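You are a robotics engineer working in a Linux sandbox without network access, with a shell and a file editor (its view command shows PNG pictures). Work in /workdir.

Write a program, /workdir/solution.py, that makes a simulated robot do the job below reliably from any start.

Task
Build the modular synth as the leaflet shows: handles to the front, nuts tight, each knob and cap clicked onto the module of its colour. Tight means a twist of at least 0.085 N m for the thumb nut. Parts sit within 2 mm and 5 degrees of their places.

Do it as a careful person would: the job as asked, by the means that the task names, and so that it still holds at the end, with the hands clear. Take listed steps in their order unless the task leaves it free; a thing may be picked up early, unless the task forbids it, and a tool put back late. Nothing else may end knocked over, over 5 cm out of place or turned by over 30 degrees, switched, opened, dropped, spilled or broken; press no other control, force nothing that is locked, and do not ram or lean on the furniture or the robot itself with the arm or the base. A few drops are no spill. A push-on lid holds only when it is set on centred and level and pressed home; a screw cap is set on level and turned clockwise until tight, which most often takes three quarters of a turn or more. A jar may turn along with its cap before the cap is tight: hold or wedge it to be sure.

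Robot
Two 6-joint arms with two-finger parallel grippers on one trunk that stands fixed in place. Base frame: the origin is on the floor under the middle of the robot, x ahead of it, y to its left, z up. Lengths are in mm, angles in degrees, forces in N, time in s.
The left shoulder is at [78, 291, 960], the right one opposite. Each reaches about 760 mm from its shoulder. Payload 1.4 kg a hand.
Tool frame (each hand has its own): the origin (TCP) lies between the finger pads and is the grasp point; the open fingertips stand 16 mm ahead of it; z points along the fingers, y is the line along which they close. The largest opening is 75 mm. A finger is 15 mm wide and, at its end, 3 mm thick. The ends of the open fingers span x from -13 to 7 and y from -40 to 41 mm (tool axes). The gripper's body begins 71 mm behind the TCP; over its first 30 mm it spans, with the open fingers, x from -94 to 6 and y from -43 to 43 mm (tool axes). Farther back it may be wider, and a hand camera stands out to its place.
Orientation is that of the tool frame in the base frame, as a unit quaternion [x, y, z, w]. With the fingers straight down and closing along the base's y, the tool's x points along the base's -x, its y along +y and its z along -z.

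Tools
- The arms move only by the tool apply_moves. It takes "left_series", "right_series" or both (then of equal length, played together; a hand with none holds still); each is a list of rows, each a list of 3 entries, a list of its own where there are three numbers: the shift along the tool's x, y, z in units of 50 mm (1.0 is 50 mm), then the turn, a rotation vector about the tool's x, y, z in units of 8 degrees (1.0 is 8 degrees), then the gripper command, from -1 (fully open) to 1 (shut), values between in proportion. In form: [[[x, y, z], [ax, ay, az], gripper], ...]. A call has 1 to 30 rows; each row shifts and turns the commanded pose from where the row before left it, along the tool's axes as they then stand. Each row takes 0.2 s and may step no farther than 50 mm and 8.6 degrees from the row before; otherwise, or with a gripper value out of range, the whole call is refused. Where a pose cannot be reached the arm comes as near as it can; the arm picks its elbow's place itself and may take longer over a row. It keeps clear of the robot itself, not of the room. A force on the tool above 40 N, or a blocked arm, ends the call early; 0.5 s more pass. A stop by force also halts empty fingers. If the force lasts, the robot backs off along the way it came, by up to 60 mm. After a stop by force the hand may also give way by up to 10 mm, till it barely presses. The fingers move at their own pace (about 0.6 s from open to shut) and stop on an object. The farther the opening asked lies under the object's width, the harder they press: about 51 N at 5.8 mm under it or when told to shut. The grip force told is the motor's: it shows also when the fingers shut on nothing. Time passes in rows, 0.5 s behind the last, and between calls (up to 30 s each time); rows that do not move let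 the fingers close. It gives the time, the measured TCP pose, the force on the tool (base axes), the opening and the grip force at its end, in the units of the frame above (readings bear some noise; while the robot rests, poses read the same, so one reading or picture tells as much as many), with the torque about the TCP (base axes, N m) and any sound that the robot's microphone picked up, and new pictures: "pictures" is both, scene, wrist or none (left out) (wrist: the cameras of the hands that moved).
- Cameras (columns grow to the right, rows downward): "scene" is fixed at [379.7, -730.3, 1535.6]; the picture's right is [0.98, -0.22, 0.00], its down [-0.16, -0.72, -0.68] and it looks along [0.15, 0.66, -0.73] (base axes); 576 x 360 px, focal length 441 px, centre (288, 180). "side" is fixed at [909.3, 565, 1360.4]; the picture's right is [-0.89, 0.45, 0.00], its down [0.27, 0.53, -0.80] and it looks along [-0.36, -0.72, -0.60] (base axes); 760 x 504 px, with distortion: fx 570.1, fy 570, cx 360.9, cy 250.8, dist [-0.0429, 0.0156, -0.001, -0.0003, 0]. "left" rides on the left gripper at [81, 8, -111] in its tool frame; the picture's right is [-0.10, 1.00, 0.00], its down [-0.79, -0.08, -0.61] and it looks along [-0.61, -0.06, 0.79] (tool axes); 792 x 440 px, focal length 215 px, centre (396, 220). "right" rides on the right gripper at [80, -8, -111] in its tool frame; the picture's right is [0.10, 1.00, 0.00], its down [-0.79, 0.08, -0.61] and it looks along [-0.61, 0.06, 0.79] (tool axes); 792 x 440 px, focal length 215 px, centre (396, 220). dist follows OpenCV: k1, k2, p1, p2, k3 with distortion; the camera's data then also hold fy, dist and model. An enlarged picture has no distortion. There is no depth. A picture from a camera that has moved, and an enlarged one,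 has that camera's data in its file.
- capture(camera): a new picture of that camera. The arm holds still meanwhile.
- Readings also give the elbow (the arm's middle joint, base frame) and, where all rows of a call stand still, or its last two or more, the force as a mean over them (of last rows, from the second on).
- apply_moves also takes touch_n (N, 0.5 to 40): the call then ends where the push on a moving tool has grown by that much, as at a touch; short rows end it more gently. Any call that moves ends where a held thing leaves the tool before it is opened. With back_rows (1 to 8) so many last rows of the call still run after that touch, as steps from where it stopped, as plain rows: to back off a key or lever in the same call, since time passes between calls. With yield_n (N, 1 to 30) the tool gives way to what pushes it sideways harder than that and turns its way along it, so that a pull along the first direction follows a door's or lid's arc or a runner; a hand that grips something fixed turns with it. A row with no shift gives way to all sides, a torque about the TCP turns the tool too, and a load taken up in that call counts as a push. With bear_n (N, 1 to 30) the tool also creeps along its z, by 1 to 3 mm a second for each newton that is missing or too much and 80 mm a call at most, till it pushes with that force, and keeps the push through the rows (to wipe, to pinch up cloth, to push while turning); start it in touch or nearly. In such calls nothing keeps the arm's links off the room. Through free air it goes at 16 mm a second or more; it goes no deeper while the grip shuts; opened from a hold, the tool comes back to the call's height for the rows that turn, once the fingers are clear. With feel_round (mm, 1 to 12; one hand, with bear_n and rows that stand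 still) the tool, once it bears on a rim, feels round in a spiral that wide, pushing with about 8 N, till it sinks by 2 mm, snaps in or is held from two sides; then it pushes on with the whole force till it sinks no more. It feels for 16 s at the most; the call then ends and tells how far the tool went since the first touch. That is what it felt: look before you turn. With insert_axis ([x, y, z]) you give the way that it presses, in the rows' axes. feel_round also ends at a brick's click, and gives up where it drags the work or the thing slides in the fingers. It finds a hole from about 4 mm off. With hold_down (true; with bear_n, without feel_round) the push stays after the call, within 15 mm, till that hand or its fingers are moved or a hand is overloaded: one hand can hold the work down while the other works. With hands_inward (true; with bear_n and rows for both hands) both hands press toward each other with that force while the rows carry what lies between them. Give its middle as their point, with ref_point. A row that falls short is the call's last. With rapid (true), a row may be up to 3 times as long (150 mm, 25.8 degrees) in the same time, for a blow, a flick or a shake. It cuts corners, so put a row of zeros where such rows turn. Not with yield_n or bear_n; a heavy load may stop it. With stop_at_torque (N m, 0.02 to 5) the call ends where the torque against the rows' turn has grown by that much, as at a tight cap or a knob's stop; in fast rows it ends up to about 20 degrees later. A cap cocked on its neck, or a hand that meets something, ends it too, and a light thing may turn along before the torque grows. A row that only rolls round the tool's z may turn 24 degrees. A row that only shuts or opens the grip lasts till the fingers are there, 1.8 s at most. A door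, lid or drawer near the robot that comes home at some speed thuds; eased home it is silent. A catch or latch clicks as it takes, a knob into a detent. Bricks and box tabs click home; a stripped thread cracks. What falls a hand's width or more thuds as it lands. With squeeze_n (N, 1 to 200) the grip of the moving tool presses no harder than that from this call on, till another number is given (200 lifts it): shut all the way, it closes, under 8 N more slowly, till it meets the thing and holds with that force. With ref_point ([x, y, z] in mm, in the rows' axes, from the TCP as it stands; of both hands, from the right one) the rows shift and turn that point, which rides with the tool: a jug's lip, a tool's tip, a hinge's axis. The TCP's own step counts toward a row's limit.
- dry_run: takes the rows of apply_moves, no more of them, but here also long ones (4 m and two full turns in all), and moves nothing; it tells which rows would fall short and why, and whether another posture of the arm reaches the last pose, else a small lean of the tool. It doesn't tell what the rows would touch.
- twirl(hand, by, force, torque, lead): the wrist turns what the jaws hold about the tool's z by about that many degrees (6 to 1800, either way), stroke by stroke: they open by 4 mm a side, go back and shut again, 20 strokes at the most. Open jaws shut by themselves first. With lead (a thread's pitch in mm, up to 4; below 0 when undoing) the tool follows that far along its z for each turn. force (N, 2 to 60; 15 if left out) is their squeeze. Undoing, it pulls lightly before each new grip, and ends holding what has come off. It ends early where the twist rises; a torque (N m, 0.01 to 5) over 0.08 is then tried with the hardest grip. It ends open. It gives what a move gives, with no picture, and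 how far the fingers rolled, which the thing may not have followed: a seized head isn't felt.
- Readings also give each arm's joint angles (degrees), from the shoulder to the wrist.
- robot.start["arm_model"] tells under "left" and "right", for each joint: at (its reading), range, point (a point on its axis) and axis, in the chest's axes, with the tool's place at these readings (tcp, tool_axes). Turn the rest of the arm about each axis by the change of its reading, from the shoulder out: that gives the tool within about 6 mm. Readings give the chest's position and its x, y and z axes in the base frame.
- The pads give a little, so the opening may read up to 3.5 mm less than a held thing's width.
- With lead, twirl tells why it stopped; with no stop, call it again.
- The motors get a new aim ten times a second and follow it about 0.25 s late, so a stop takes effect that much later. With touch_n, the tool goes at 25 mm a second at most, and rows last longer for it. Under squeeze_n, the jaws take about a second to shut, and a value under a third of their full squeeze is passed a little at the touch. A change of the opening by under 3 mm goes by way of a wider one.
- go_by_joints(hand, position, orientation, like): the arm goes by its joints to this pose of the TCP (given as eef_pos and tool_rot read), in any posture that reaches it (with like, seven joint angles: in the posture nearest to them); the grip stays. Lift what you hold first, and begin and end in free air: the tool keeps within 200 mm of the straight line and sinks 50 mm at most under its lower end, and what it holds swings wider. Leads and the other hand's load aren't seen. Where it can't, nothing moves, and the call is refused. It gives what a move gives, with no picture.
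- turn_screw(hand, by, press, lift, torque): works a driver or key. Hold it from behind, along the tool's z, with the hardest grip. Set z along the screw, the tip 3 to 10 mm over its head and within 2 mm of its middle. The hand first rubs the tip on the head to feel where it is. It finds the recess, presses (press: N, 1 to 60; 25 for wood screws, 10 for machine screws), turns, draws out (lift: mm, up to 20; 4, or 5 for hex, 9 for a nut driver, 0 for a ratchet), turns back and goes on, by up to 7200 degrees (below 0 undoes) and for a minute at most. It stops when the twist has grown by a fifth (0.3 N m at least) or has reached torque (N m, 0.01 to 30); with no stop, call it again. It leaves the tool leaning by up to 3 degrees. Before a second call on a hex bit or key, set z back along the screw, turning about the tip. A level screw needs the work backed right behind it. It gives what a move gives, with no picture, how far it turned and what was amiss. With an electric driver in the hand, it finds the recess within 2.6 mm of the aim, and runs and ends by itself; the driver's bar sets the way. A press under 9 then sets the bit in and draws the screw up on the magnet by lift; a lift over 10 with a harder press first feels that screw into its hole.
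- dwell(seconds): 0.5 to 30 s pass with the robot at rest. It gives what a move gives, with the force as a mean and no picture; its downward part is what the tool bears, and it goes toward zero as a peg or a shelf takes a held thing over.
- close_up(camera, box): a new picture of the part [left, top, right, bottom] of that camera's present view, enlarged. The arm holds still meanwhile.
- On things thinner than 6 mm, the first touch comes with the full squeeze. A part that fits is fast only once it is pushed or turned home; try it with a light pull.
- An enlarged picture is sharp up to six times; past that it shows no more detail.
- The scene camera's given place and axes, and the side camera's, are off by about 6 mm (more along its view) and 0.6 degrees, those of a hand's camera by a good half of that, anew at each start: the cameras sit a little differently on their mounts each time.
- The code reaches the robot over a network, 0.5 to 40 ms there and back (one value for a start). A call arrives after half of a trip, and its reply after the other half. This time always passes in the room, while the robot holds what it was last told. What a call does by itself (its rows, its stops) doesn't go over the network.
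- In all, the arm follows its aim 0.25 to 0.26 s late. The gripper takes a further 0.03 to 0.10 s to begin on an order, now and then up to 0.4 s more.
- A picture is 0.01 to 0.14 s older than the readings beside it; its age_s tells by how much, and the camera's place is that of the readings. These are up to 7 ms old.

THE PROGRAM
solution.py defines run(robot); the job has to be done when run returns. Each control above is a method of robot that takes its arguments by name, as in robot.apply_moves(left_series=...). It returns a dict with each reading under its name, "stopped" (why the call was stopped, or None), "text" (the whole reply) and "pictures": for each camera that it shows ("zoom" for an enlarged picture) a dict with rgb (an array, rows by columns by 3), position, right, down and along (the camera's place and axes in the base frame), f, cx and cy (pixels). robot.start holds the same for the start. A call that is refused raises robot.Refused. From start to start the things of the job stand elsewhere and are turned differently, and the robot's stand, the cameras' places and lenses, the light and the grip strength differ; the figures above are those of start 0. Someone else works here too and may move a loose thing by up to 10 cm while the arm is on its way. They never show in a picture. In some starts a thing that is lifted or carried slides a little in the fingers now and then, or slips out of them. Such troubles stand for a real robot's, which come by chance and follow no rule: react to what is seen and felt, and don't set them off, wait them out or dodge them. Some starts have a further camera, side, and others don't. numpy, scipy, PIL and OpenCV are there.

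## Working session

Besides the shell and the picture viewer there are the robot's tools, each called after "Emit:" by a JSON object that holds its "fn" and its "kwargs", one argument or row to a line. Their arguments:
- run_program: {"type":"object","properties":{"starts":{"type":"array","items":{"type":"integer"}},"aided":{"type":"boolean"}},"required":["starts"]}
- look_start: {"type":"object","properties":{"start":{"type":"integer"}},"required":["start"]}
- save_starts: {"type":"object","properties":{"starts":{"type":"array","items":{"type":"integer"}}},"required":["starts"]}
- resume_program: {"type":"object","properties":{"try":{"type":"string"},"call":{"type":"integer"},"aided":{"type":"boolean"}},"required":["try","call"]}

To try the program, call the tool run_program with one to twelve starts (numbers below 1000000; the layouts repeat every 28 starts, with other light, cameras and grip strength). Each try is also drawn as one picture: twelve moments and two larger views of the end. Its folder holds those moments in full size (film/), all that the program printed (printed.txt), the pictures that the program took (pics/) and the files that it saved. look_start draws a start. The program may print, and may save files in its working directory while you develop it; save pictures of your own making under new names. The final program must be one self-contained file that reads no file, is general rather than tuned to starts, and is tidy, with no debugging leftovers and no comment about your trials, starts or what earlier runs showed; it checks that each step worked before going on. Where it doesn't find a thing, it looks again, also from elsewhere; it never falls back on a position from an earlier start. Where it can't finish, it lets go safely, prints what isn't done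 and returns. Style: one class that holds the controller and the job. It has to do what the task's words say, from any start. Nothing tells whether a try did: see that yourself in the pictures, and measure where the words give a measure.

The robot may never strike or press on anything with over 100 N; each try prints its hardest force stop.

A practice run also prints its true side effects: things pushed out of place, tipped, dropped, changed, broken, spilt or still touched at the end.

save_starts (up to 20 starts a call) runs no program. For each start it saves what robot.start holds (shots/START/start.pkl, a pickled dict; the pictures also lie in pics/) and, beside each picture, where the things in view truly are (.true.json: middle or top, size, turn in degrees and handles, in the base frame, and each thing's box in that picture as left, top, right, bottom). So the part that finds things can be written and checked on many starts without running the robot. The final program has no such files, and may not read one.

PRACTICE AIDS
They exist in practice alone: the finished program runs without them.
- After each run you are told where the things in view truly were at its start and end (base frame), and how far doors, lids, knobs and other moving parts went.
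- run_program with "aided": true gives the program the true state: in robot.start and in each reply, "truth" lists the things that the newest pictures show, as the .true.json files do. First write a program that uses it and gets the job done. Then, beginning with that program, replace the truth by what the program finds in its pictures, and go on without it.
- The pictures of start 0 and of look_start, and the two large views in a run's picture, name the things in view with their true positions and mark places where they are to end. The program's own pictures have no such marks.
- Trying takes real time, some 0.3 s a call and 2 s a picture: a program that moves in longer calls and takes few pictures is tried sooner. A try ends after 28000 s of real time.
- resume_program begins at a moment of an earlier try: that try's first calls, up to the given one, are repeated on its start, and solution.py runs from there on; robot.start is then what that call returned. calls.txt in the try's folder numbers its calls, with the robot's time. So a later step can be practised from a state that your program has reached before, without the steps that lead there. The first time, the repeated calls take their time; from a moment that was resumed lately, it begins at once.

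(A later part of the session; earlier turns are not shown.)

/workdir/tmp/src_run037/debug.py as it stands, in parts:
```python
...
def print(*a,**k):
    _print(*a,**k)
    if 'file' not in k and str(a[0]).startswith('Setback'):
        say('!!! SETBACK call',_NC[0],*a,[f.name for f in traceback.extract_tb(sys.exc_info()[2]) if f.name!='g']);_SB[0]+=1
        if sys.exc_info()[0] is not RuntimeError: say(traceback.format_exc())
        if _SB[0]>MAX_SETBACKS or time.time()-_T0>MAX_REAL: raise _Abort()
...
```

Emit:
{"fn": "run_program", "kwargs": {
  "starts": [46,54,117,94,97,45,48,50,51,52,55,44]
}}

```text
start 46: the program ran to its end; ended at 1802 s after 1571 calls; force stops 0; side effects: none; picture: runs/037_start46/film.png
truly, at the start (base frame, mm): synth case middle [656.0, -99.0, 770.0], turned -96.0 degrees; power board middle [463.0, -143.0, 747.0], turned 100.0 degrees; oscillator module middle [683.0, 163.0, 763.0], turned -67.0 degrees; filter module middle [654.0, -383.0, 763.0], turned -90.0 degrees; envelope module middle [670.0, 65.0, 763.0], turned -90.0 degrees; mixer module middle [650.0, -292.0, 763.0], turned -84.0 degrees; thumb nut middle [471.0, -280.0, 747.0], turned 91.0 degrees; thumb nut middle [473.0, 136.0, 747.0], turned 41.0 degrees; thumb nut middle [577.0, 154.0, 747.0], turned 96.0 degrees; thumb nut middle [502.0, -22.0, 747.0], turned 110.0 degrees; knob middle [553.0, -314.0, 748.0], turned -96.0 degrees; knob middle [533.0, -408.0, 748.0], turned -101.0 degrees; knob middle [459.0, -317.0, 748.0], turned -124.0 degrees; knob middle [493.0, 40.0, 748.0], turned -71.0 degrees; knob middle [549.0, 82.0, 748.0], turned -160.0 degrees; knob middle [548.0, -259.0, 748.0], turned -82.0 degrees
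truly, at the end (base frame, mm): synth case middle [501.0, -108.0, 770.0], turned -101.0 degrees; power board middle [502.0, -108.0, 758.0], turned -101.0 degrees; oscillator module middle [516.0, -35.0, 790.0], turned -101.0 degrees; filter module middle [507.0, -84.0, 790.0], turned -101.0 degrees; envelope module middle [497.0, -134.0, 790.0], turned -101.0 degrees; mixer module middle [487.0, -183.0, 790.0], turned -101.0 degrees; thumb nut middle [576.0, -46.0, 801.0], turned 96.0 degrees; thumb nut middle [566.0, -96.0, 801.0], turned -15.0 degrees; thumb nut middle [556.0, -145.0, 801.0], turned 32.0 degrees; thumb nut middle [546.0, -195.0, 801.0], turned 77.0 degrees; knob middle [505.0, -32.0, 804.0], turned -63.0 degrees; knob middle [542.0, -40.0, 804.0], turned -53.0 degrees; knob middle [532.0, -89.0, 804.0], turned -106.0 degrees; knob middle [495.0, -82.0, 804.0], turned -83.0 degrees; knob middle [485.0, -131.0, 804.0], turned 174.0 degrees; knob middle [522.0, -139.0, 804.0], turned -153.0 degrees
The synth is built.

start 54: the program ran to its end; ended at 1677 s after 1532 calls; force stops 0; side effects: none; picture: runs/037_start54/film.png
truly, at the start (base frame, mm): synth case middle [643.0, -72.0, 770.0], turned -94.0 degrees; power board middle [464.0, -63.0, 747.0], turned -60.0 degrees; oscillator module middle [711.0, 216.0, 763.0], turned -96.0 degrees; filter module middle [583.0, -330.0, 763.0], turned -91.0 degrees; envelope module middle [725.0, 126.0, 763.0], turned -75.0 degrees; mixer module middle [629.0, -243.0, 763.0], turned -99.0 degrees; thumb nut middle [420.0, -228.0, 747.0], turned 76.0 degrees; thumb nut middle [449.0, 217.0, 747.0], turned 105.0 degrees; thumb nut middle [431.0, 98.0, 747.0], turned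 117.0 degrees; thumb nut middle [514.0, 175.0, 747.0], turned 96.0 degrees; knob middle [462.0, -293.0, 748.0], turned -75.0 degrees; knob middle [397.0, -355.0, 748.0], turned -59.0 degrees; knob middle [401.0, -273.0, 748.0], turned -107.0 degrees; knob middle [390.0, 145.0, 748.0], turned 57.0 degrees; knob middle [483.0, 77.0, 748.0], turned -109.0 degrees; knob middle [515.0, -256.0, 748.0], turned -93.0 degrees
truly, at the end (base frame, mm): synth case middle [444.0, -77.0, 770.0], turned -99.0 degrees; power board middle [444.0, -78.0, 758.0], turned -99.0 degrees; oscillator module middle [456.0, -1.0, 790.0], turned -99.0 degrees; filter module middle [448.0, -53.0, 790.0], turned -99.0 degrees; envelope module middle [440.0, -103.0, 790.0], turned -99.0 degrees; mixer module middle [432.0, -153.0, 790.0], turned -99.0 degrees; thumb nut middle [493.0, -162.0, 801.0], turned 52.0 degrees; thumb nut middle [500.0, -112.0, 801.0], turned 55.0 degrees; thumb nut middle [516.0, -11.0, 801.0], turned 42.0 degrees; thumb nut middle [508.0, -61.0, 801.0], turned 45.0 degrees; knob middle [444.0, 1.0, 804.0], turned -67.0 degrees; knob middle [482.0, -5.0, 804.0], turned -7.0 degrees; knob middle [474.0, -57.0, 804.0], turned -69.0 degrees; knob middle [436.0, -51.0, 804.0], turned 50.0 degrees; knob middle [466.0, -107.0, 804.0], turned -130.0 degrees; knob middle [428.0, -101.0, 804.0], turned -71.0 degrees
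The synth is built.

start 117: the program ran to its end; ended at 1892 s after 1566 calls; force stops 0; side effects: none; picture: runs/037_start117/film.png
truly, at the start (base frame, mm): synth case middle [672.0, -62.0, 770.0], turned -97.0 degrees; power board middle [498.0, -70.0, 747.0], turned -61.0 degrees; oscillator module middle [734.0, 202.0, 763.0], turned -65.0 degrees; filter module middle [669.0, -349.0, 763.0], turned -83.0 degrees; envelope module middle [669.0, 107.0, 763.0], turned -87.0 degrees; mixer module middle [682.0, -243.0, 763.0], turned -86.0 degrees; thumb nut middle [500.0, -233.0, 747.0], turned 111.0 degrees; thumb nut middle [480.0, 180.0, 747.0], turned 67.0 degrees; thumb nut middle [508.0, 114.0, 747.0], turned -4.0 degrees; thumb nut middle [475.0, 92.0, 747.0], turned 98.0 degrees; knob middle [433.0, -227.0, 748.0], turned -65.0 degrees; knob middle [558.0, -318.0, 748.0], turned -128.0 degrees; knob middle [547.0, -267.0, 748.0], turned -124.0 degrees; knob middle [569.0, 140.0, 748.0], turned -95.0 degrees; knob middle [516.0, 57.0, 748.0], turned 153.0 degrees; knob middle [498.0, -192.0, 748.0], turned -115.0 degrees
truly, at the end (base frame, mm): synth case middle [499.0, -70.0, 770.0], turned -102.0 degrees; power board middle [499.0, -70.0, 758.0], turned 78.0 degrees; oscillator module middle [515.0, 4.0, 790.0], turned -102.0 degrees; filter module middle [505.0, -45.0, 790.0], turned -102.0 degrees; envelope module middle [494.0, -95.0, 790.0], turned -101.0 degrees; mixer module middle [483.0, -144.0, 790.0], turned -101.0 degrees; thumb nut middle [543.0, -157.0, 801.0], turned 79.0 degrees; thumb nut middle [554.0, -107.0, 801.0], turned 11.0 degrees; thumb nut middle [564.0, -58.0, 801.0], turned -77.0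 degrees; thumb nut middle [574.0, -8.0, 801.0], turned 73.0 degrees; knob middle [503.0, 6.0, 804.0], turned -27.0 degrees; knob middle [540.0, -1.0, 804.0], turned -95.0 degrees; knob middle [530.0, -50.0, 804.0], turned -91.0 degrees; knob middle [493.0, -43.0, 804.0], turned -124.0 degrees; knob middle [520.0, -100.0, 804.0], turned 127.0 degrees; knob middle [482.0, -93.0, 804.0], turned -112.0 degrees
The synth is built.

start 94: the program ran to its end; ended at 1503 s after 1516 calls; force stops 0; side effects: none; picture: runs/037_start94/film.png
truly, at the start (base frame, mm): synth case middle [583.0, 38.0, 770.0], turned -101.0 degrees; power board middle [400.0, 13.0, 747.0], turned 111.0 degrees; oscillator module middle [552.0, 316.0, 763.0], turned -107.0 degrees; filter module middle [558.0, -228.0, 763.0], turned -104.0 degrees; envelope module middle [617.0, 219.0, 763.0], turned -79.0 degrees; mixer module middle [565.0, -136.0, 763.0], turned -90.0 degrees; thumb nut middle [355.0, -141.0, 747.0], turned 62.0 degrees; thumb nut middle [431.0, 333.0, 747.0], turned 106.0 degrees; thumb nut middle [423.0, 133.0, 747.0], turned 97.0 degrees; thumb nut middle [459.0, 243.0, 747.0], turned 110.0 degrees; knob middle [459.0, -161.0, 748.0], turned -80.0 degrees; knob middle [443.0, -228.0, 748.0], turned -167.0 degrees; knob middle [394.0, -123.0, 748.0], turned -70.0 degrees; knob middle [387.0, 295.0, 748.0], turned -110.0 degrees; knob middle [412.0, 208.0, 748.0], turned -92.0 degrees; knob middle [436.0, -107.0, 748.0], turned -88.0 degrees
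truly, at the end (base frame, mm): synth case middle [420.0, 58.0, 770.0], turned -94.0 degrees; power board middle [420.0, 58.0, 758.0], turned 86.0 degrees; oscillator module middle [427.0, 134.0, 790.0], turned -94.0 degrees; filter module middle [423.0, 84.0, 790.0], turned -94.0 degrees; envelope module middle [418.0, 34.0, 790.0], turned -94.0 degrees; mixer module middle [414.0, -17.0, 790.0], turned -94.0 degrees; thumb nut middle [475.0, -22.0, 801.0], turned 60.0 degrees; thumb nut middle [479.0, 28.0, 801.0], turned 28.0 degrees; thumb nut middle [487.0, 130.0, 801.0], turned 84.0 degrees; thumb nut middle [483.0, 79.0, 801.0], turned 49.0 degrees; knob middle [453.0, 132.0, 804.0], turned -69.0 degrees; knob middle [415.0, 135.0, 804.0], turned -125.0 degrees; knob middle [411.0, 85.0, 804.0], turned -44.0 degrees; knob middle [449.0, 82.0, 804.0], turned -143.0 degrees; knob middle [406.0, 35.0, 804.0], turned 160.0 degrees; knob middle [444.0, 32.0, 804.0], turned -76.0 degrees
Setback: the right arm was stopped: stopped in row 8 (right hand): the held thing left the tool; the commanded pose is now the measured one.
The synth is built.

start 97: the program ran to its end; ended at 1556 s after 1448 calls; force stops 0; side effects: none; picture: runs/037_start97/film.png
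truly, at the start (base frame, mm): synth case middle [562.0, 35.0, 770.0], turned -79.0 degrees; power board middle [390.0, 63.0, 747.0], turned 109.0 degrees; oscillator module middle [562.0, 312.0, 763.0], turned -114.0 degrees; filter module middle [567.0, -232.0, 763.0], turned -95.0 degrees; envelope module middle [571.0, 215.0, 763.0], turned -86.0 degrees; mixer module middle [650.0, -138.0, 763.0], turned -91.0 degrees; thumb nut middle [335.0, -72.0, 747.0], turned 89.0 degrees; thumb nut middle [334.0, 254.0, 747.0], turned 59.0 degrees; thumb nut middle [354.0, 180.0, 747.0], turned 108.0 degrees; thumb nut middle [404.0, 282.0, 747.0], turned 175.0 degrees; knob middle [353.0, -134.0, 748.0], turned -98.0 degrees; knob middle [393.0, -114.0, 748.0], turned -123.0 degrees; knob middle [467.0, -159.0, 748.0], turned -57.0 degrees; knob middle [438.0, 277.0, 748.0], turned -100.0 degrees; knob middle [443.0, 232.0, 748.0], turned -106.0 degrees; knob middle [424.0, -155.0, 748.0], turned -88.0 degrees
truly, at the end (base frame, mm): synth case middle [437.0, 23.0, 770.0], turned -75.0 degrees; power board middle [438.0, 22.0, 758.0], turned 105.0 degrees; oscillator module middle [417.0, 97.0, 790.0], turned -75.0 degrees; filter module middle [431.0, 48.0, 790.0], turned -75.0 degrees; envelope module middle [445.0, -2.0, 790.0], turned -75.0 degrees; mixer module middle [457.0, -52.0, 790.0], turned -75.0 degrees; thumb nut middle [517.0, -35.0, 801.0], turned 44.0 degrees; thumb nut middle [503.0, 14.0, 801.0], turned -4.0 degrees; thumb nut middle [490.0, 63.0, 801.0], turned 70.0 degrees; thumb nut middle [477.0, 112.0, 801.0], turned 132.0 degrees; knob middle [442.0, 104.0, 804.0], turned -68.0 degrees; knob middle [406.0, 94.0, 804.0], turned -108.0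 degrees; knob middle [419.0, 44.0, 804.0], turned -27.0 degrees; knob middle [456.0, 54.0, 804.0], turned -130.0 degrees; knob middle [433.0, -6.0, 804.0], turned -136.0 degrees; knob middle [470.0, 4.0, 804.0], turned -73.0 degrees
The synth is built.

start 45: the program ran to its end; ended at 1606 s after 1531 calls; force stops 0; side effects: none; picture: runs/037_start45/film.png
truly, at the start (base frame, mm): synth case middle [544.0, 0.0, 770.0], turned -16.0 degrees; power board middle [343.0, -15.0, 747.0], turned 104.0 degrees; oscillator module middle [644.0, 259.0, 763.0], turned -104.0 degrees; filter module middle [585.0, -288.0, 763.0], turned -99.0 degrees; envelope module middle [569.0, 158.0, 763.0], turned -85.0 degrees; mixer module middle [605.0, -171.0, 763.0], turned -112.0 degrees; thumb nut middle [480.0, -268.0, 747.0], turned 131.0 degrees; thumb nut middle [470.0, 315.0, 747.0], turned 89.0 degrees; thumb nut middle [463.0, 185.0, 747.0], turned 31.0 degrees; thumb nut middle [358.0, 113.0, 747.0], turned 82.0 degrees; knob middle [334.0, -193.0, 748.0], turned -101.0 degrees; knob middle [502.0, -165.0, 748.0], turned -74.0 degrees; knob middle [420.0, -268.0, 748.0], turned -115.0 degrees; knob middle [445.0, 275.0, 748.0], turned -108.0 degrees; knob middle [425.0, 172.0, 748.0], turned -68.0 degrees; knob middle [464.0, -224.0, 748.0], turned -74.0 degrees
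truly, at the end (base frame, mm): synth case middle [430.0, 9.0, 770.0], turned -17.0 degrees; power board middle [430.0, 10.0, 758.0], turned -17.0 degrees; oscillator module middle [358.0, 32.0, 790.0], turned -17.0 degrees; filter module middle [405.0, 16.0, 790.0], turned -17.0 degrees; envelope module middle [455.0, 2.0, 790.0], turned -17.0 degrees; mixer module middle [503.0, -14.0, 790.0], turned -17.0 degrees; thumb nut middle [472.0, 60.0, 801.0], turned 142.0 degrees; thumb nut middle [521.0, 45.0, 801.0], turned 24.0 degrees; thumb nut middle [376.0, 91.0, 801.0], turned -14.0 degrees; thumb nut middle [424.0, 75.0, 801.0], turned 48.0 degrees; knob middle [354.0, 21.0, 804.0], turned -89.0 degrees; knob middle [366.0, 57.0, 804.0], turned -31.0 degrees; knob middle [413.0, 41.0, 804.0], turned -73.0 degrees; knob middle [402.0, 5.0, 804.0], turned -155.0 degrees; knob middle [463.0, 26.0, 804.0], turned -86.0 degrees; knob middle [451.0, -10.0, 804.0], turned -46.0 degrees
The synth is built.

start 48: the program ran to its end; ended at 1782 s after 1618 calls; force stops 0; side effects: none; picture: runs/037_start48/film.png
truly, at the start (base frame, mm): synth case middle [620.0, -30.0, 770.0], turned -88.0 degrees; power board middle [462.0, -15.0, 747.0], turned 96.0 degrees; oscillator module middle [661.0, 297.0, 763.0], turned -114.0 degrees; filter module middle [667.0, -281.0, 763.0], turned -104.0 degrees; envelope module middle [592.0, 149.0, 763.0], turned -98.0 degrees; mixer module middle [649.0, -196.0, 763.0], turned -85.0 degrees; thumb nut middle [404.0, -152.0, 747.0], turned 91.0 degrees; thumb nut middle [385.0, 130.0, 747.0], turned 70.0 degrees; thumb nut middle [459.0, 165.0, 747.0], turned 91.0 degrees; thumb nut middle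 [531.0, 212.0, 747.0], turned 80.0 degrees; knob middle [547.0, -201.0, 748.0], turned -147.0 degrees; knob middle [444.0, -173.0, 748.0], turned -149.0 degrees; knob middle [493.0, -231.0, 748.0], turned -95.0 degrees; knob middle [545.0, 301.0, 748.0], turned -83.0 degrees; knob middle [494.0, 130.0, 748.0], turned -116.0 degrees; knob middle [389.0, -107.0, 748.0], turned -105.0 degrees
truly, at the end (base frame, mm): synth case middle [450.0, -34.0, 770.0], turned -95.0 degrees; power board middle [451.0, -34.0, 758.0], turned 85.0 degrees; oscillator module middle [456.0, 41.0, 790.0], turned -95.0 degrees; filter module middle [452.0, -9.0, 790.0], turned -95.0 degrees; envelope module middle [447.0, -59.0, 790.0], turned -94.0 degrees; mixer module middle [444.0, -110.0, 790.0], turned -95.0 degrees; thumb nut middle [505.0, -115.0, 801.0], turned 77.0 degrees; thumb nut middle [513.0, -14.0, 801.0], turned -10.0 degrees; thumb nut middle [509.0, -64.0, 801.0], turned 40.0 degrees; thumb nut middle [518.0, 37.0, 801.0], turned 28.0 degrees; knob middle [482.0, 39.0, 804.0], turned -121.0 degrees; knob middle [445.0, 42.0, 804.0], turned 161.0 degrees; knob middle [478.0, -11.0, 804.0], turned -55.0 degrees; knob middle [440.0, -8.0, 804.0], turned -117.0 degrees; knob middle [435.0, -58.0, 804.0], turned -135.0 degrees; knob middle [473.0, -61.0, 804.0], turned -109.0 degrees
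Setback: the left arm was stopped: stopped in row 9 (left hand): the held thing left the tool; the commanded pose is now the measured one.
Setback: something is in the way to the case.
Setback: the right arm was stopped: stopped in row 7 (right hand): the held thing left the tool; the commanded pose is now the measured one.
The synth is built.

start 50: the program ran to its end; ended at 1659 s after 1540 calls; force stops 0; side effects: none; picture: runs/037_start50/film.png
truly, at the start (base frame, mm): synth case middle [627.0, 15.0, 770.0], turned -94.0 degrees; power board middle [441.0, 55.0, 747.0], turned -70.0 degrees; oscillator module middle [671.0, 296.0, 763.0], turned -77.0 degrees; filter module middle [588.0, -243.0, 763.0], turned -84.0 degrees; envelope module middle [618.0, 184.0, 763.0], turned -91.0 degrees; mixer module middle [608.0, -154.0, 763.0], turned -89.0 degrees; thumb nut middle [462.0, -87.0, 747.0], turned 94.0 degrees; thumb nut middle [443.0, 320.0, 747.0], turned 118.0 degrees; thumb nut middle [538.0, 251.0, 747.0], turned -68.0 degrees; thumb nut middle [551.0, 309.0, 747.0], turned 78.0 degrees; knob middle [394.0, -77.0, 748.0], turned -69.0 degrees; knob middle [384.0, -167.0, 748.0], turned -96.0 degrees; knob middle [444.0, -233.0, 748.0], turned -88.0 degrees; knob middle [467.0, 261.0, 748.0], turned -73.0 degrees; knob middle [453.0, 181.0, 748.0], turned 92.0 degrees; knob middle [499.0, -114.0, 748.0], turned -64.0 degrees
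truly, at the end (base frame, mm): synth case middle [441.0, 13.0, 770.0], turned -99.0 degrees; power board middle [441.0, 12.0, 758.0], turned -99.0 degrees; oscillator module middle [453.0, 87.0, 790.0], turned -99.0 degrees; filter module middle [445.0, 37.0, 790.0], turned -99.0 degrees; envelope module middle [437.0, -12.0, 790.0], turned -99.0 degrees; mixer module middle [429.0, -62.0, 790.0], turned -99.0 degrees; thumb nut middle [489.0, -73.0, 801.0], turned 54.0 degrees; thumb nut middle [498.0, -22.0, 801.0], turned 26.0 degrees; thumb nut middle [514.0, 78.0, 801.0], turned -123.0 degrees; thumb nut middle [506.0, 28.0, 801.0], turned 11.0 degrees; knob middle [479.0, 83.0, 804.0], turned -48.0 degrees; knob middle [441.0, 89.0, 804.0], turned -60.0 degrees; knob middle [433.0, 39.0, 804.0], turned -52.0 degrees; knob middle [470.0, 33.0, 804.0], turned -99.0 degrees; knob middle [425.0, -10.0, 804.0], turned 67.0 degrees; knob middle [463.0, -17.0, 804.0], turned -45.0 degrees
The synth is built.

start 51: the program ran to its end; ended at 1754 s after 1645 calls; force stops 0; side effects: none; picture: runs/037_start51/film.png
truly, at the start (base frame, mm): synth case middle [654.0, 25.0, 770.0], turned -94.0 degrees; power board middle [476.0, 16.0, 747.0], turned -74.0 degrees; oscillator module middle [636.0, 313.0, 763.0], turned -98.0 degrees; filter module middle [685.0, -238.0, 763.0], turned -78.0 degrees; envelope module middle [665.0, 218.0, 763.0], turned -89.0 degrees; mixer module middle [606.0, -145.0, 763.0], turned -91.0 degrees; thumb nut middle [386.0, -41.0, 747.0], turned 80.0 degrees; thumb nut middle [425.0, 275.0, 747.0], turned 94.0 degrees; thumb nut middle [522.0, 192.0, 747.0], turned 88.0 degrees; thumb nut middle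 [398.0, 182.0, 747.0], turned -82.0 degrees; knob middle [403.0, -78.0, 748.0], turned -84.0 degrees; knob middle [568.0, -270.0, 748.0], turned -96.0 degrees; knob middle [379.0, -199.0, 748.0], turned -97.0 degrees; knob middle [513.0, 231.0, 748.0], turned -44.0 degrees; knob middle [454.0, 215.0, 748.0], turned -65.0 degrees; knob middle [451.0, -107.0, 748.0], turned 110.0 degrees
truly, at the end (base frame, mm): synth case middle [441.0, 31.0, 770.0], turned -89.0 degrees; power board middle [441.0, 32.0, 758.0], turned 91.0 degrees; oscillator module middle [439.0, 107.0, 790.0], turned -89.0 degrees; filter module middle [440.0, 56.0, 790.0], turned -89.0 degrees; envelope module middle [440.0, 5.0, 790.0], turned -89.0 degrees; mixer module middle [442.0, -45.0, 790.0], turned -88.0 degrees; thumb nut middle [504.0, -44.0, 801.0], turned 43.0 degrees; thumb nut middle [501.0, 58.0, 801.0], turned 29.0 degrees; thumb nut middle [500.0, 109.0, 801.0], turned 44.0 degrees; thumb nut middle [502.0, 7.0, 801.0], turned -125.0 degrees; knob middle [465.0, 108.0, 804.0], turned -68.0 degrees; knob middle [427.0, 107.0, 804.0], turned -35.0 degrees; knob middle [428.0, 56.0, 804.0], turned -66.0 degrees; knob middle [466.0, 57.0, 804.0], turned -58.0 degrees; knob middle [466.0, 6.0, 804.0], turned -78.0 degrees; knob middle [428.0, 5.0, 804.0], turned 127.0 degrees
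Setback: the left arm was stopped: stopped in row 8 (left hand): the held thing left the tool; the commanded pose is now the measured one.
The synth is built.

start 52: the program ran to its end; ended at 1578 s after 1493 calls; force stops 0; side effects: none; picture: runs/037_start52/film.png
truly, at the start (base frame, mm): synth case middle [567.0, 31.0, 770.0], turned -87.0 degrees; power board middle [408.0, 13.0, 747.0], turned -121.0 degrees; oscillator module middle [594.0, 331.0, 763.0], turned -122.0 degrees; filter module middle [567.0, -248.0, 763.0], turned -102.0 degrees; envelope module middle [587.0, 207.0, 763.0], turned -103.0 degrees; mixer module middle [573.0, -145.0, 763.0], turned -89.0 degrees; thumb nut middle [354.0, -104.0, 747.0], turned 84.0 degrees; thumb nut middle [439.0, 364.0, 747.0], turned 82.0 degrees; thumb nut middle [333.0, 161.0, 747.0], turned 102.0 degrees; thumb nut middle [462.0, 149.0, 747.0], turned 62.0 degrees; knob middle [464.0, -127.0, 748.0], turned -106.0 degrees; knob middle [441.0, -270.0, 748.0], turned -60.0 degrees; knob middle [361.0, -192.0, 748.0], turned -107.0 degrees; knob middle [428.0, 273.0, 748.0], turned -81.0 degrees; knob middle [454.0, 206.0, 748.0], turned -55.0 degrees; knob middle [417.0, -174.0, 748.0], turned 113.0 degrees
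truly, at the end (base frame, mm): synth case middle [409.0, 66.0, 770.0], turned -83.0 degrees; power board middle [409.0, 65.0, 758.0], turned -83.0 degrees; oscillator module middle [401.0, 141.0, 790.0], turned -83.0 degrees; filter module middle [406.0, 90.0, 790.0], turned -83.0 degrees; envelope module middle [413.0, 40.0, 790.0], turned -83.0 degrees; mixer module middle [418.0, -10.0, 790.0], turned -83.0 degrees; thumb nut middle [479.0, -3.0, 801.0], turned 59.0 degrees; thumb nut middle [461.0, 148.0, 801.0], turned 14.0 degrees; thumb nut middle [473.0, 48.0, 801.0], turned 79.0 degrees; thumb nut middle [467.0, 98.0, 801.0], turned 5.0 degrees; knob middle [427.0, 144.0, 804.0], turned -68.0 degrees; knob middle [389.0, 139.0, 804.0], turned 22.0 degrees; knob middle [394.0, 89.0, 804.0], turned -70.0 degrees; knob middle [432.0, 93.0, 804.0], turned -104.0 degrees; knob middle [401.0, 39.0, 804.0], turned -2.0 degrees; knob middle [438.0, 43.0, 804.0], turned 135.0 degrees
Setback: the right arm was stopped: stopped in row 8 (right hand): the held thing left the tool; the commanded pose is now the measured one.
The synth is built.

start 55: the program ran to its end; ended at 1575 s after 1527 calls; force stops 0; side effects: none; picture: runs/037_start55/film.png
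truly, at the start (base frame, mm): synth case middle [596.0, -14.0, 770.0], turned -95.0 degrees; power board middle [433.0, 9.0, 747.0], turned -115.0 degrees; oscillator module middle [654.0, 247.0, 763.0], turned -80.0 degrees; filter module middle [558.0, -293.0, 763.0], turned -93.0 degrees; envelope module middle [557.0, 151.0, 763.0], turned -90.0 degrees; mixer module middle [543.0, -190.0, 763.0], turned -92.0 degrees; thumb nut middle [389.0, -119.0, 747.0], turned 108.0 degrees; thumb nut middle [326.0, 265.0, 747.0], turned 98.0 degrees; thumb nut middle [338.0, 166.0, 747.0], turned -121.0 degrees; thumb nut middle [475.0, 209.0, 747.0], turned 121.0 degrees; knob middle [480.0, -132.0, 748.0], turned -106.0 degrees; knob middle [422.0, -312.0, 748.0], turned -93.0 degrees; knob middle [436.0, -241.0, 748.0], turned -88.0 degrees; knob middle [433.0, 286.0, 748.0], turned -26.0 degrees; knob middle [335.0, 23.0, 748.0], turned -127.0 degrees; knob middle [353.0, -114.0, 748.0], turned -63.0 degrees
truly, at the end (base frame, mm): synth case middle [407.0, -10.0, 770.0], turned -101.0 degrees; power board middle [408.0, -9.0, 758.0], turned -101.0 degrees; oscillator module middle [421.0, 65.0, 790.0], turned -101.0 degrees; filter module middle [412.0, 15.0, 790.0], turned -101.0 degrees; envelope module middle [402.0, -35.0, 790.0], turned -101.0 degrees; mixer module middle [392.0, -85.0, 790.0], turned -101.0 degrees; thumb nut middle [452.0, -96.0, 801.0], turned 66.0 degrees; thumb nut middle [462.0, -46.0, 801.0], turned 62.0 degrees; thumb nut middle [472.0, 4.0, 801.0], turned -163.0 degrees; thumb nut middle [482.0, 53.0, 801.0], turned 78.0 degrees; knob middle [447.0, 60.0, 804.0], turned -11.0 degrees; knob middle [410.0, 67.0, 804.0], turned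 62.0 degrees; knob middle [400.0, 18.0, 804.0], turned -53.0 degrees; knob middle [437.0, 11.0, 804.0], turned -67.0 degrees; knob middle [428.0, -40.0, 804.0], turned -138.0 degrees; knob middle [391.0, -32.0, 804.0], turned -59.0 degrees
Setback: the left arm was stopped: stopped in row 7 (left hand): the held thing left the tool; the commanded pose is now the measured one.
The synth is built.

start 44: the program ran to its end; ended at 1685 s after 1537 calls; force stops 0; side effects: none; picture: runs/037_start44/film.png
truly, at the start (base frame, mm): synth case middle [636.0, 80.0, 770.0], turned -84.0 degrees; power board middle [439.0, 74.0, 747.0], turned 51.0 degrees; oscillator module middle [676.0, 391.0, 763.0], turned -58.0 degrees; filter module middle [646.0, -184.0, 763.0], turned -88.0 degrees; envelope module middle [699.0, 258.0, 763.0], turned -89.0 degrees; mixer module middle [649.0, -111.0, 763.0], turned -92.0 degrees; thumb nut middle [393.0, -48.0, 747.0], turned 56.0 degrees; thumb nut middle [447.0, 367.0, 747.0], turned 100.0 degrees; thumb nut middle [546.0, 275.0, 747.0], turned 66.0 degrees; thumb nut middle [544.0, 327.0, 747.0], turned 111.0 degrees; knob middle [541.0, -193.0, 748.0], turned -119.0 degrees; knob middle [611.0, -265.0, 748.0], turned -165.0 degrees; knob middle [437.0, -82.0, 748.0], turned -58.0 degrees; knob middle [478.0, 192.0, 748.0], turned 39.0 degrees; knob middle [425.0, 190.0, 748.0], turned -76.0 degrees; knob middle [503.0, -44.0, 748.0], turned -74.0 degrees
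truly, at the end (base frame, mm): synth case middle [453.0, 26.0, 770.0], turned -78.0 degrees; power board middle [453.0, 25.0, 758.0], turned -78.0 degrees; oscillator module middle [437.0, 100.0, 790.0], turned -78.0 degrees; filter module middle [448.0, 51.0, 790.0], turned -78.0 degrees; envelope module middle [459.0, 0.0, 790.0], turned -79.0 degrees; mixer module middle [468.0, -50.0, 790.0], turned -78.0 degrees; thumb nut middle [528.0, -37.0, 801.0], turned 4.0 degrees; thumb nut middle [518.0, 13.0, 801.0], turned 8.0 degrees; thumb nut middle [508.0, 63.0, 801.0], turned 7.0 degrees; thumb nut middle [497.0, 113.0, 801.0], turned 61.0 degrees; knob middle [463.0, 105.0, 804.0], turned -93.0 degrees; knob middle [425.0, 98.0, 804.0], turned -79.0 degrees; knob middle [436.0, 49.0, 804.0], turned -46.0 degrees; knob middle [473.0, 56.0, 804.0], turned 20.0 degrees; knob middle [447.0, -2.0, 804.0], turned -94.0 degrees; knob middle [484.0, 6.0, 804.0], turned -61.0 degrees
The synth is built.
```

```bash
cd /workdir; cat tmp/ends.py | head -30; python tmp/ends.py 037
```

```text
import sys,glob,cv2,numpy as np
run=sys.argv[1]
tiles=[]
for d in sorted(glob.glob(f'runs/{run}_start*'),key=lambda d:int(d.split('start')[1])):
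    f=sorted(glob.glob(d+'/film/*.png'))
    a=cv2.imread(f[-1]); b=cv2.imread(f[0])
    h=cv2.cvtColor(a,cv2.COLOR_BGR2HSV).astype(int)
    blue=(abs(h[...,0]-112)<12)&(h[...,1]>90)&(abs(a.astype(int)-b).sum(2)>60)
    s=cv2.GaussianBlur(blue.astype(np.float32),(0,0),8)
    y,x=np.unravel_index(s.argmax(),s.shape)
    r=int(a.shape[1]*0.14)
    p=cv2.copyMakeBorder(a,r,r,r,r,cv2.BORDER_CONSTANT)
    t=cv2.resize(p[y+r//4:y+2*r-r//4,x:x+2*r],(480,360),interpolation=cv2.INTER_CUBIC)
    cv2.putText(t,d.split('start')[1],(5,25),0,0.9,(255,255,255),2)
    tiles.append(t)
print(a.shape)
while len(tiles)%4: tiles.append(0*tiles[0])
cv2.imwrite('tmp/a.png',np.vstack([np.hstack(tiles[k:k+4]) for k in range(0,len(tiles),4)]))
(400, 640, 3)
```

View /workdir/tmp/a.png

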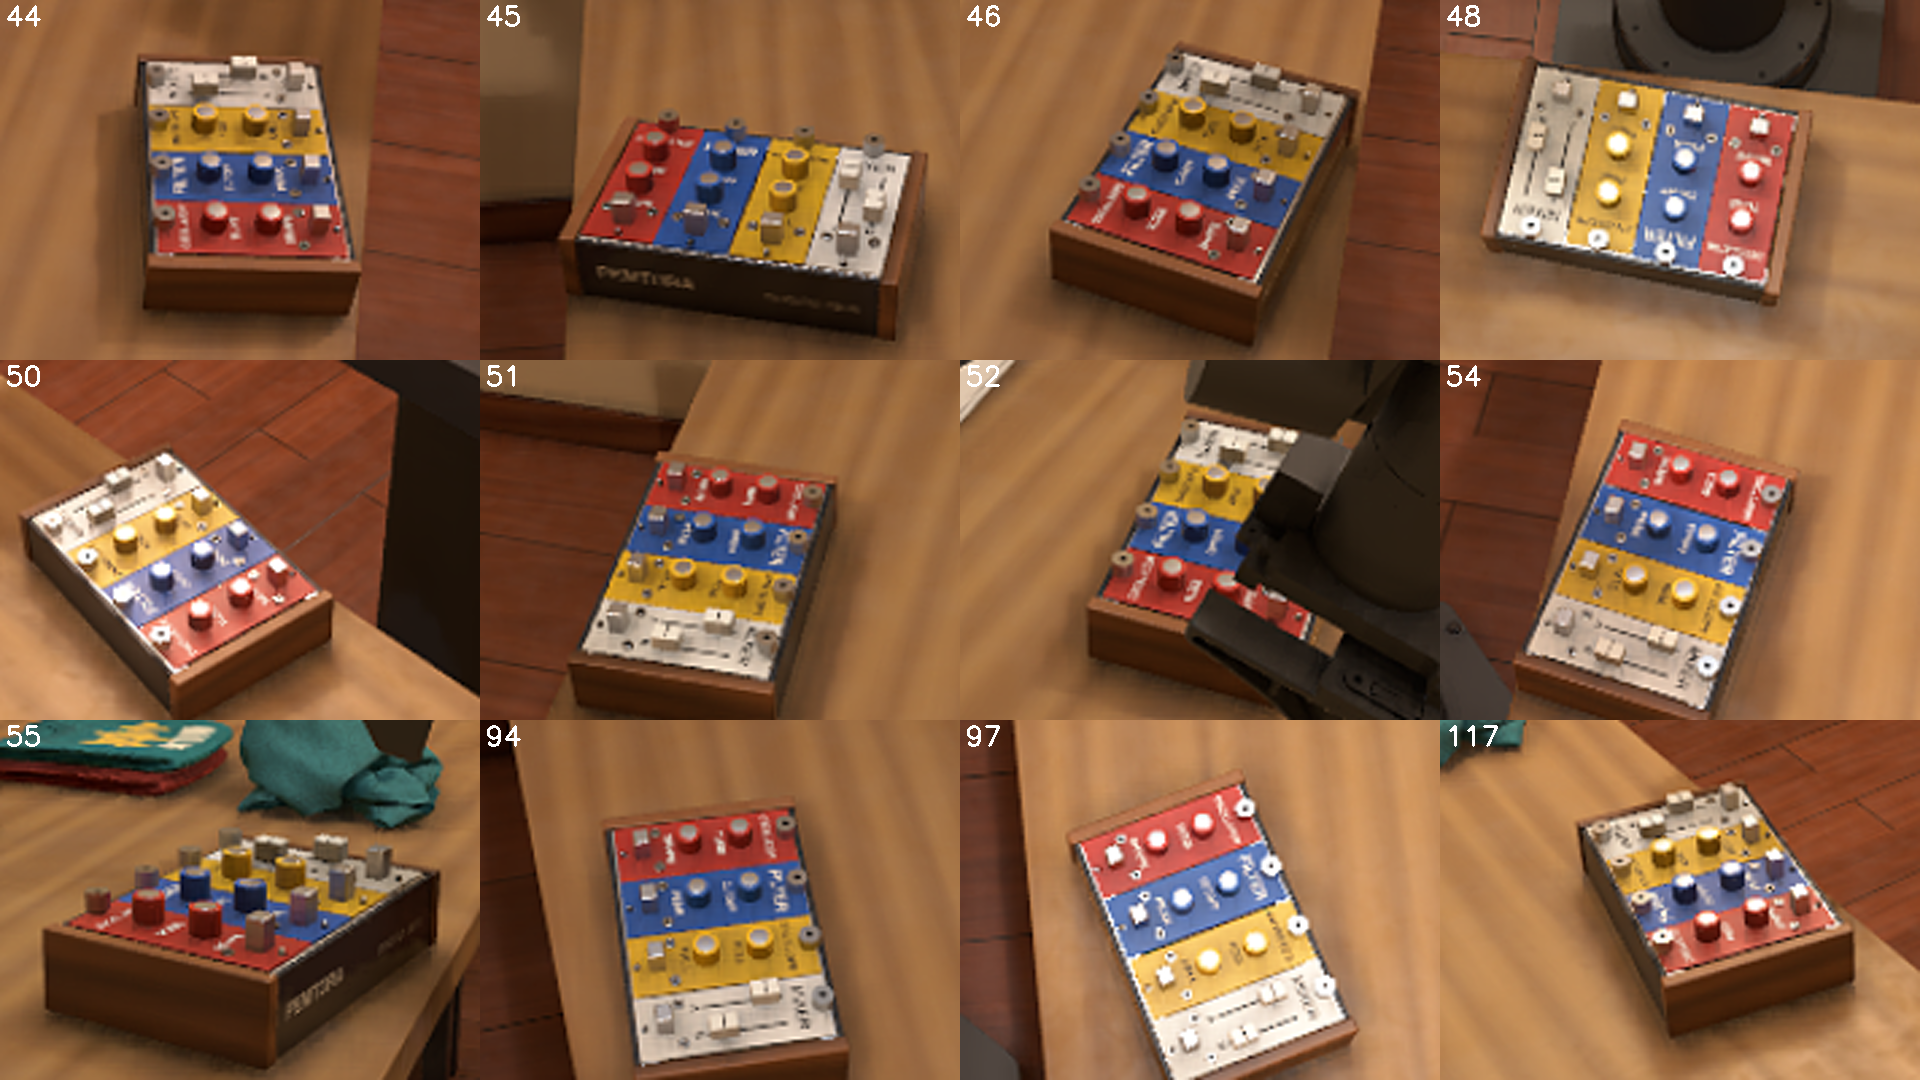

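```bash
cd /workdir && tail -n 3 runs/037_start52/calls.txt | cut -c1-250; cat tmp/setb.py | head -30 | cut -c1-200; cat tmp/seq.py | cut -c1-200; ls runs/037_start48/pics | wc -l; grep -n "left the tool" runs/037_start48/calls.txt | cut -c1-100; head -c 400 runs/037_start48/calls.txt
```

```text
1491 1570.2 s apply_moves
1492 1571.5 s apply_moves
1493 1577.9 s apply_moves
import sys,glob,cv2,numpy as np,os
run=sys.argv[1];rows=[]
for s in sys.argv[2:]:
    s,_,k=s.partition(':');k=int(k or -1)
    f=sorted(glob.glob(f'runs/{run}_start{s}/pics/*.png'),key=lambda p:int(os.path.basename(p).split('_')[0]))
    i=[n for n,p in enumerate(f) if 'zoom' not in p][k]
    t=[]
    for j in (i-8,i-4,i-1,i):
        a=cv2.resize(cv2.imread(f[j]),(495,275));cv2.putText(a,s+' '+os.path.basename(f[j]),(5,20),0,0.6,(255,255,255),2);t.append(a)
    rows.append(np.hstack(t))
cv2.imwrite('tmp/a.png',np.vstack(rows))
import sys,glob,cv2,numpy as np,os
d=sys.argv[1];a,b=int(sys.argv[2]),int(sys.argv[3]);step=int(sys.argv[4]) if len(sys.argv)>4 else 1
f=sorted(glob.glob(f'runs/{d}/pics/*.png'),key=lambda p:int(os.path.basename(p).split('_')[0]))
f=[p for p in f if a<=int(os.path.basename(p).split('_')[0])<=b][::step]
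t=[]
for p in f:
    i=cv2.resize(cv2.imread(p),(495,275));cv2.putText(i,os.path.basename(p),(5,20),0,0.6,(255,255,255),2);t.append(i)
while len(t)%4:t.append(0*t[0])
cv2.imwrite('tmp/a.png',np.vstack([np.hstack(t[k:k+4]) for k in range(0,len(t),4)]));print(len(f))
1768
1 4.8 s apply_moves
2 6.5 s apply_moves
3 7.3 s apply_moves
4 7.4 s close_up
5 8.4 s apply_moves
6 8.4 s close_up
7 9.5 s apply_moves
8 9.5 s close_up
9 13.6 s apply_moves
10 17.5 s apply_moves
11 18.2 s apply_moves
12 18.3 s close_up
13 19.4 s apply_moves
14 19.4 s close_up
15 20.4 s apply_moves
16 20.4 s close_up
17 22.1 s apply_moves
18 22.1 s capture
19 24.8 s close_up
20 25.8 s close_up
21 26
```

```bash
cd /workdir && grep capture runs/037_start48/calls.txt | tr '\n' ';'; ls runs/037_start48/pics | grep -v "zoom\|json" | tr '\n' ' '; python - <<'E'
import cv2,glob
a=cv2.imread(sorted(glob.glob('/workdir/runs/037_start52/film/*.png'))[-1]);b=cv2.imread('/workdir/runs/037_start52/film.png')
cv2.imwrite('/workdir/tmp/b.png',cv2.resize(b[600:],None,fx=.8,fy=.8))
E
```

```text
18 22.1 s capture;43 33.3 s capture;65 49.5 s capture;92 57.8 s capture;175 144.8 s capture;180 148.3 s capture;189 158.4 s capture;195 161.9 s capture;320 279.3 s capture;446 383.9 s capture;595 517.9 s capture;000_left.png 000_right.png 000_scene.png 000_side.png 021_right.png 048_right.png 072_left.png 101_left.png 195_right.png 201_right.png 211_left.png 217_left.png 351_left.png 483_right.png 637_right.png 
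```

View /workdir/tmp/b.png

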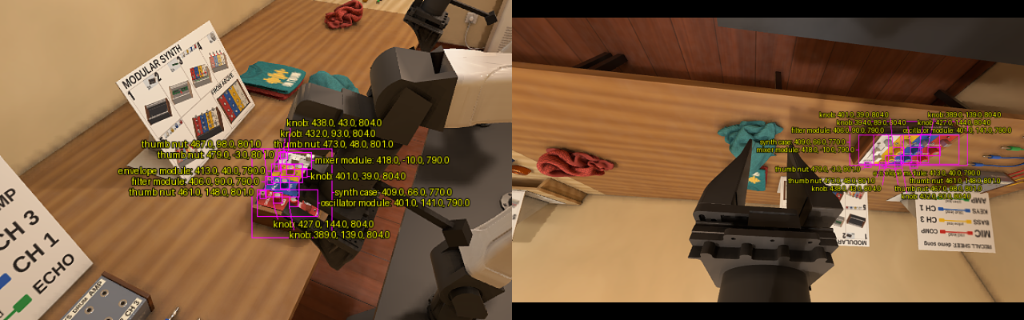

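```bash
cd /workdir && python tmp/seq.py 037_start48 468 483 && python -c "
import cv2;a=cv2.imread('/workdir/tmp/a.png');cv2.imwrite('/workdir/tmp/a.png',cv2.resize(a,None,fx=.8,fy=.8,interpolation=cv2.INTER_AREA))"; sed -n 424,446p runs/037_start48/calls.txt | tr '\n' ';'
```

```text
5
424 360.8 s close_up;425 360.8 s close_up;426 363.2 s apply_moves;427 363.3 s close_up;428 363.3 s close_up;429 363.4 s close_up;430 365.4 s apply_moves;431 367.0 s apply_moves;432 370.9 s apply_moves;433 370.9 s close_up;434 371.1 s close_up;435 371.3 s close_up;436 371.6 s close_up;437 372.8 s apply_moves;438 374.1 s apply_moves;439 375.3 s apply_moves;440 376.2 s apply_moves;441 376.9 s apply_moves;442 377.8 s apply_moves;443 379.6 s apply_moves;444 380.9 s apply_moves;445 383.9 s apply_moves;446 383.9 s capture;
```

View /workdir/tmp/a.png

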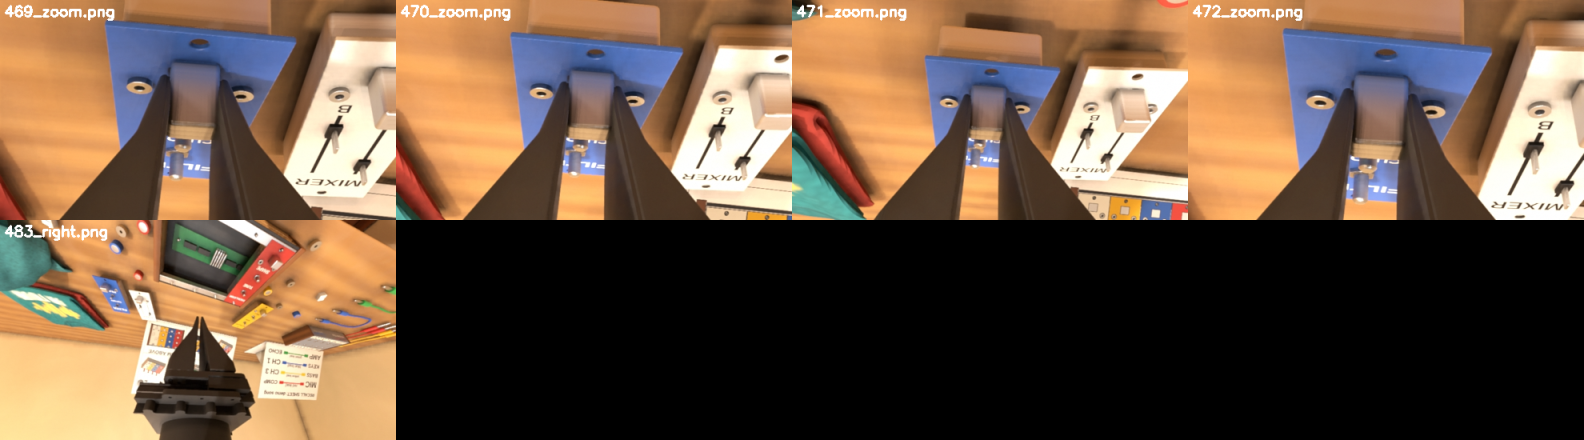

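```bash
cd /workdir && python tmp/seq.py 037_start48 452 467 && python -c "
import cv2;a=cv2.imread('/workdir/tmp/a.png');cv2.imwrite('/workdir/tmp/a.png',cv2.resize(a,None,fx=.8,fy=.8,interpolation=cv2.INTER_AREA))"
```

```text
11
```

View /workdir/tmp/a.png

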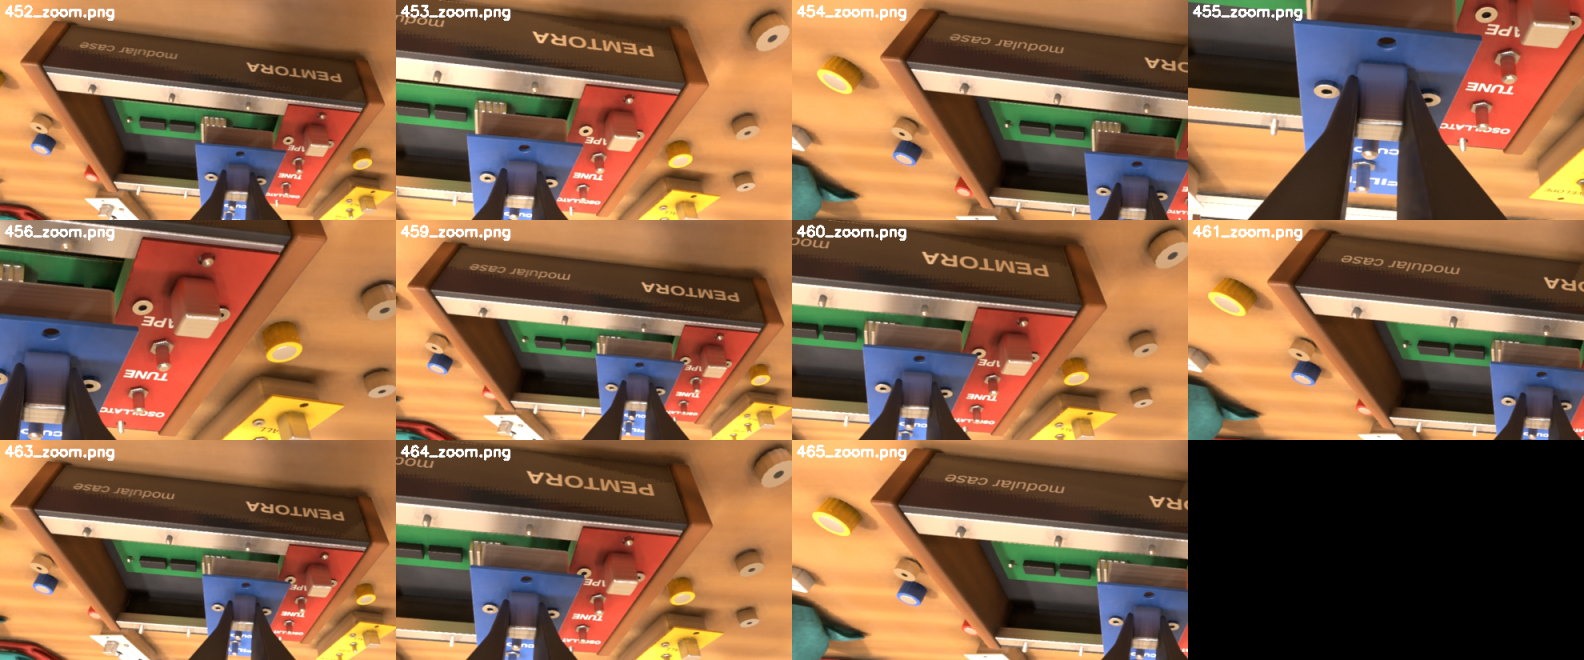

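```bash
cd /workdir && cmp solution.py tmp/solution_run037.py && python - <<'E'
import ast,re,collections
s=open('solution.py').read();t=ast.parse(s);c=collections.Counter(re.findall(r'\w+',s))
names=[n.name for n in ast.walk(t) if isinstance(n,ast.FunctionDef)]+[n.id for n in ast.walk(t) if isinstance(n,ast.Name) and isinstance(n.ctx,ast.Store)]+[a.asname or a.name for n in ast.walk(t) if isinstance(n,(ast.Import,ast.ImportFrom)) for a in n.names]+[n.attr for n in ast.walk(t) if isinstance(n,ast.Attribute) and isinstance(n.ctx,ast.Store)]
print('unused',sorted({n for n in names if c[n]<2}))
print([l.strip() for l in s.splitlines() if re.search(r'print\(|open\(|pickle|truth|debug|trial|TODO',l)])
print([n.name for n in t.body if isinstance(n,ast.ClassDef)])
E
```

```text
unused ['__init__']
['def footprint(points):', 'cells |= footprint(eye + rays * depth / rays[:, 2:])', 'return grown(footprint(corners), 8) | grown(footprint(carry(place, self.case.shape.corners)), 22)', 'return cells[footprint(carry(self.where(thing), thing.shape.corners))].any()', 'terrain = self.as_high_as_synth(grown(footprint(carry(place, self.case.shape.corners)), 18))', 'taken = grown(footprint(carry(rest, thing.shape.corners)), 10)', 'self.lane = lane | grown(footprint(carry(plan.rest, plan.thing.shape.corners)), 4)', 'print(f"Setback: {trouble}.")', 'print("Not done: " + ", ".join(left) if left else "The synth is built.")']
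['SynthBuilder']
```

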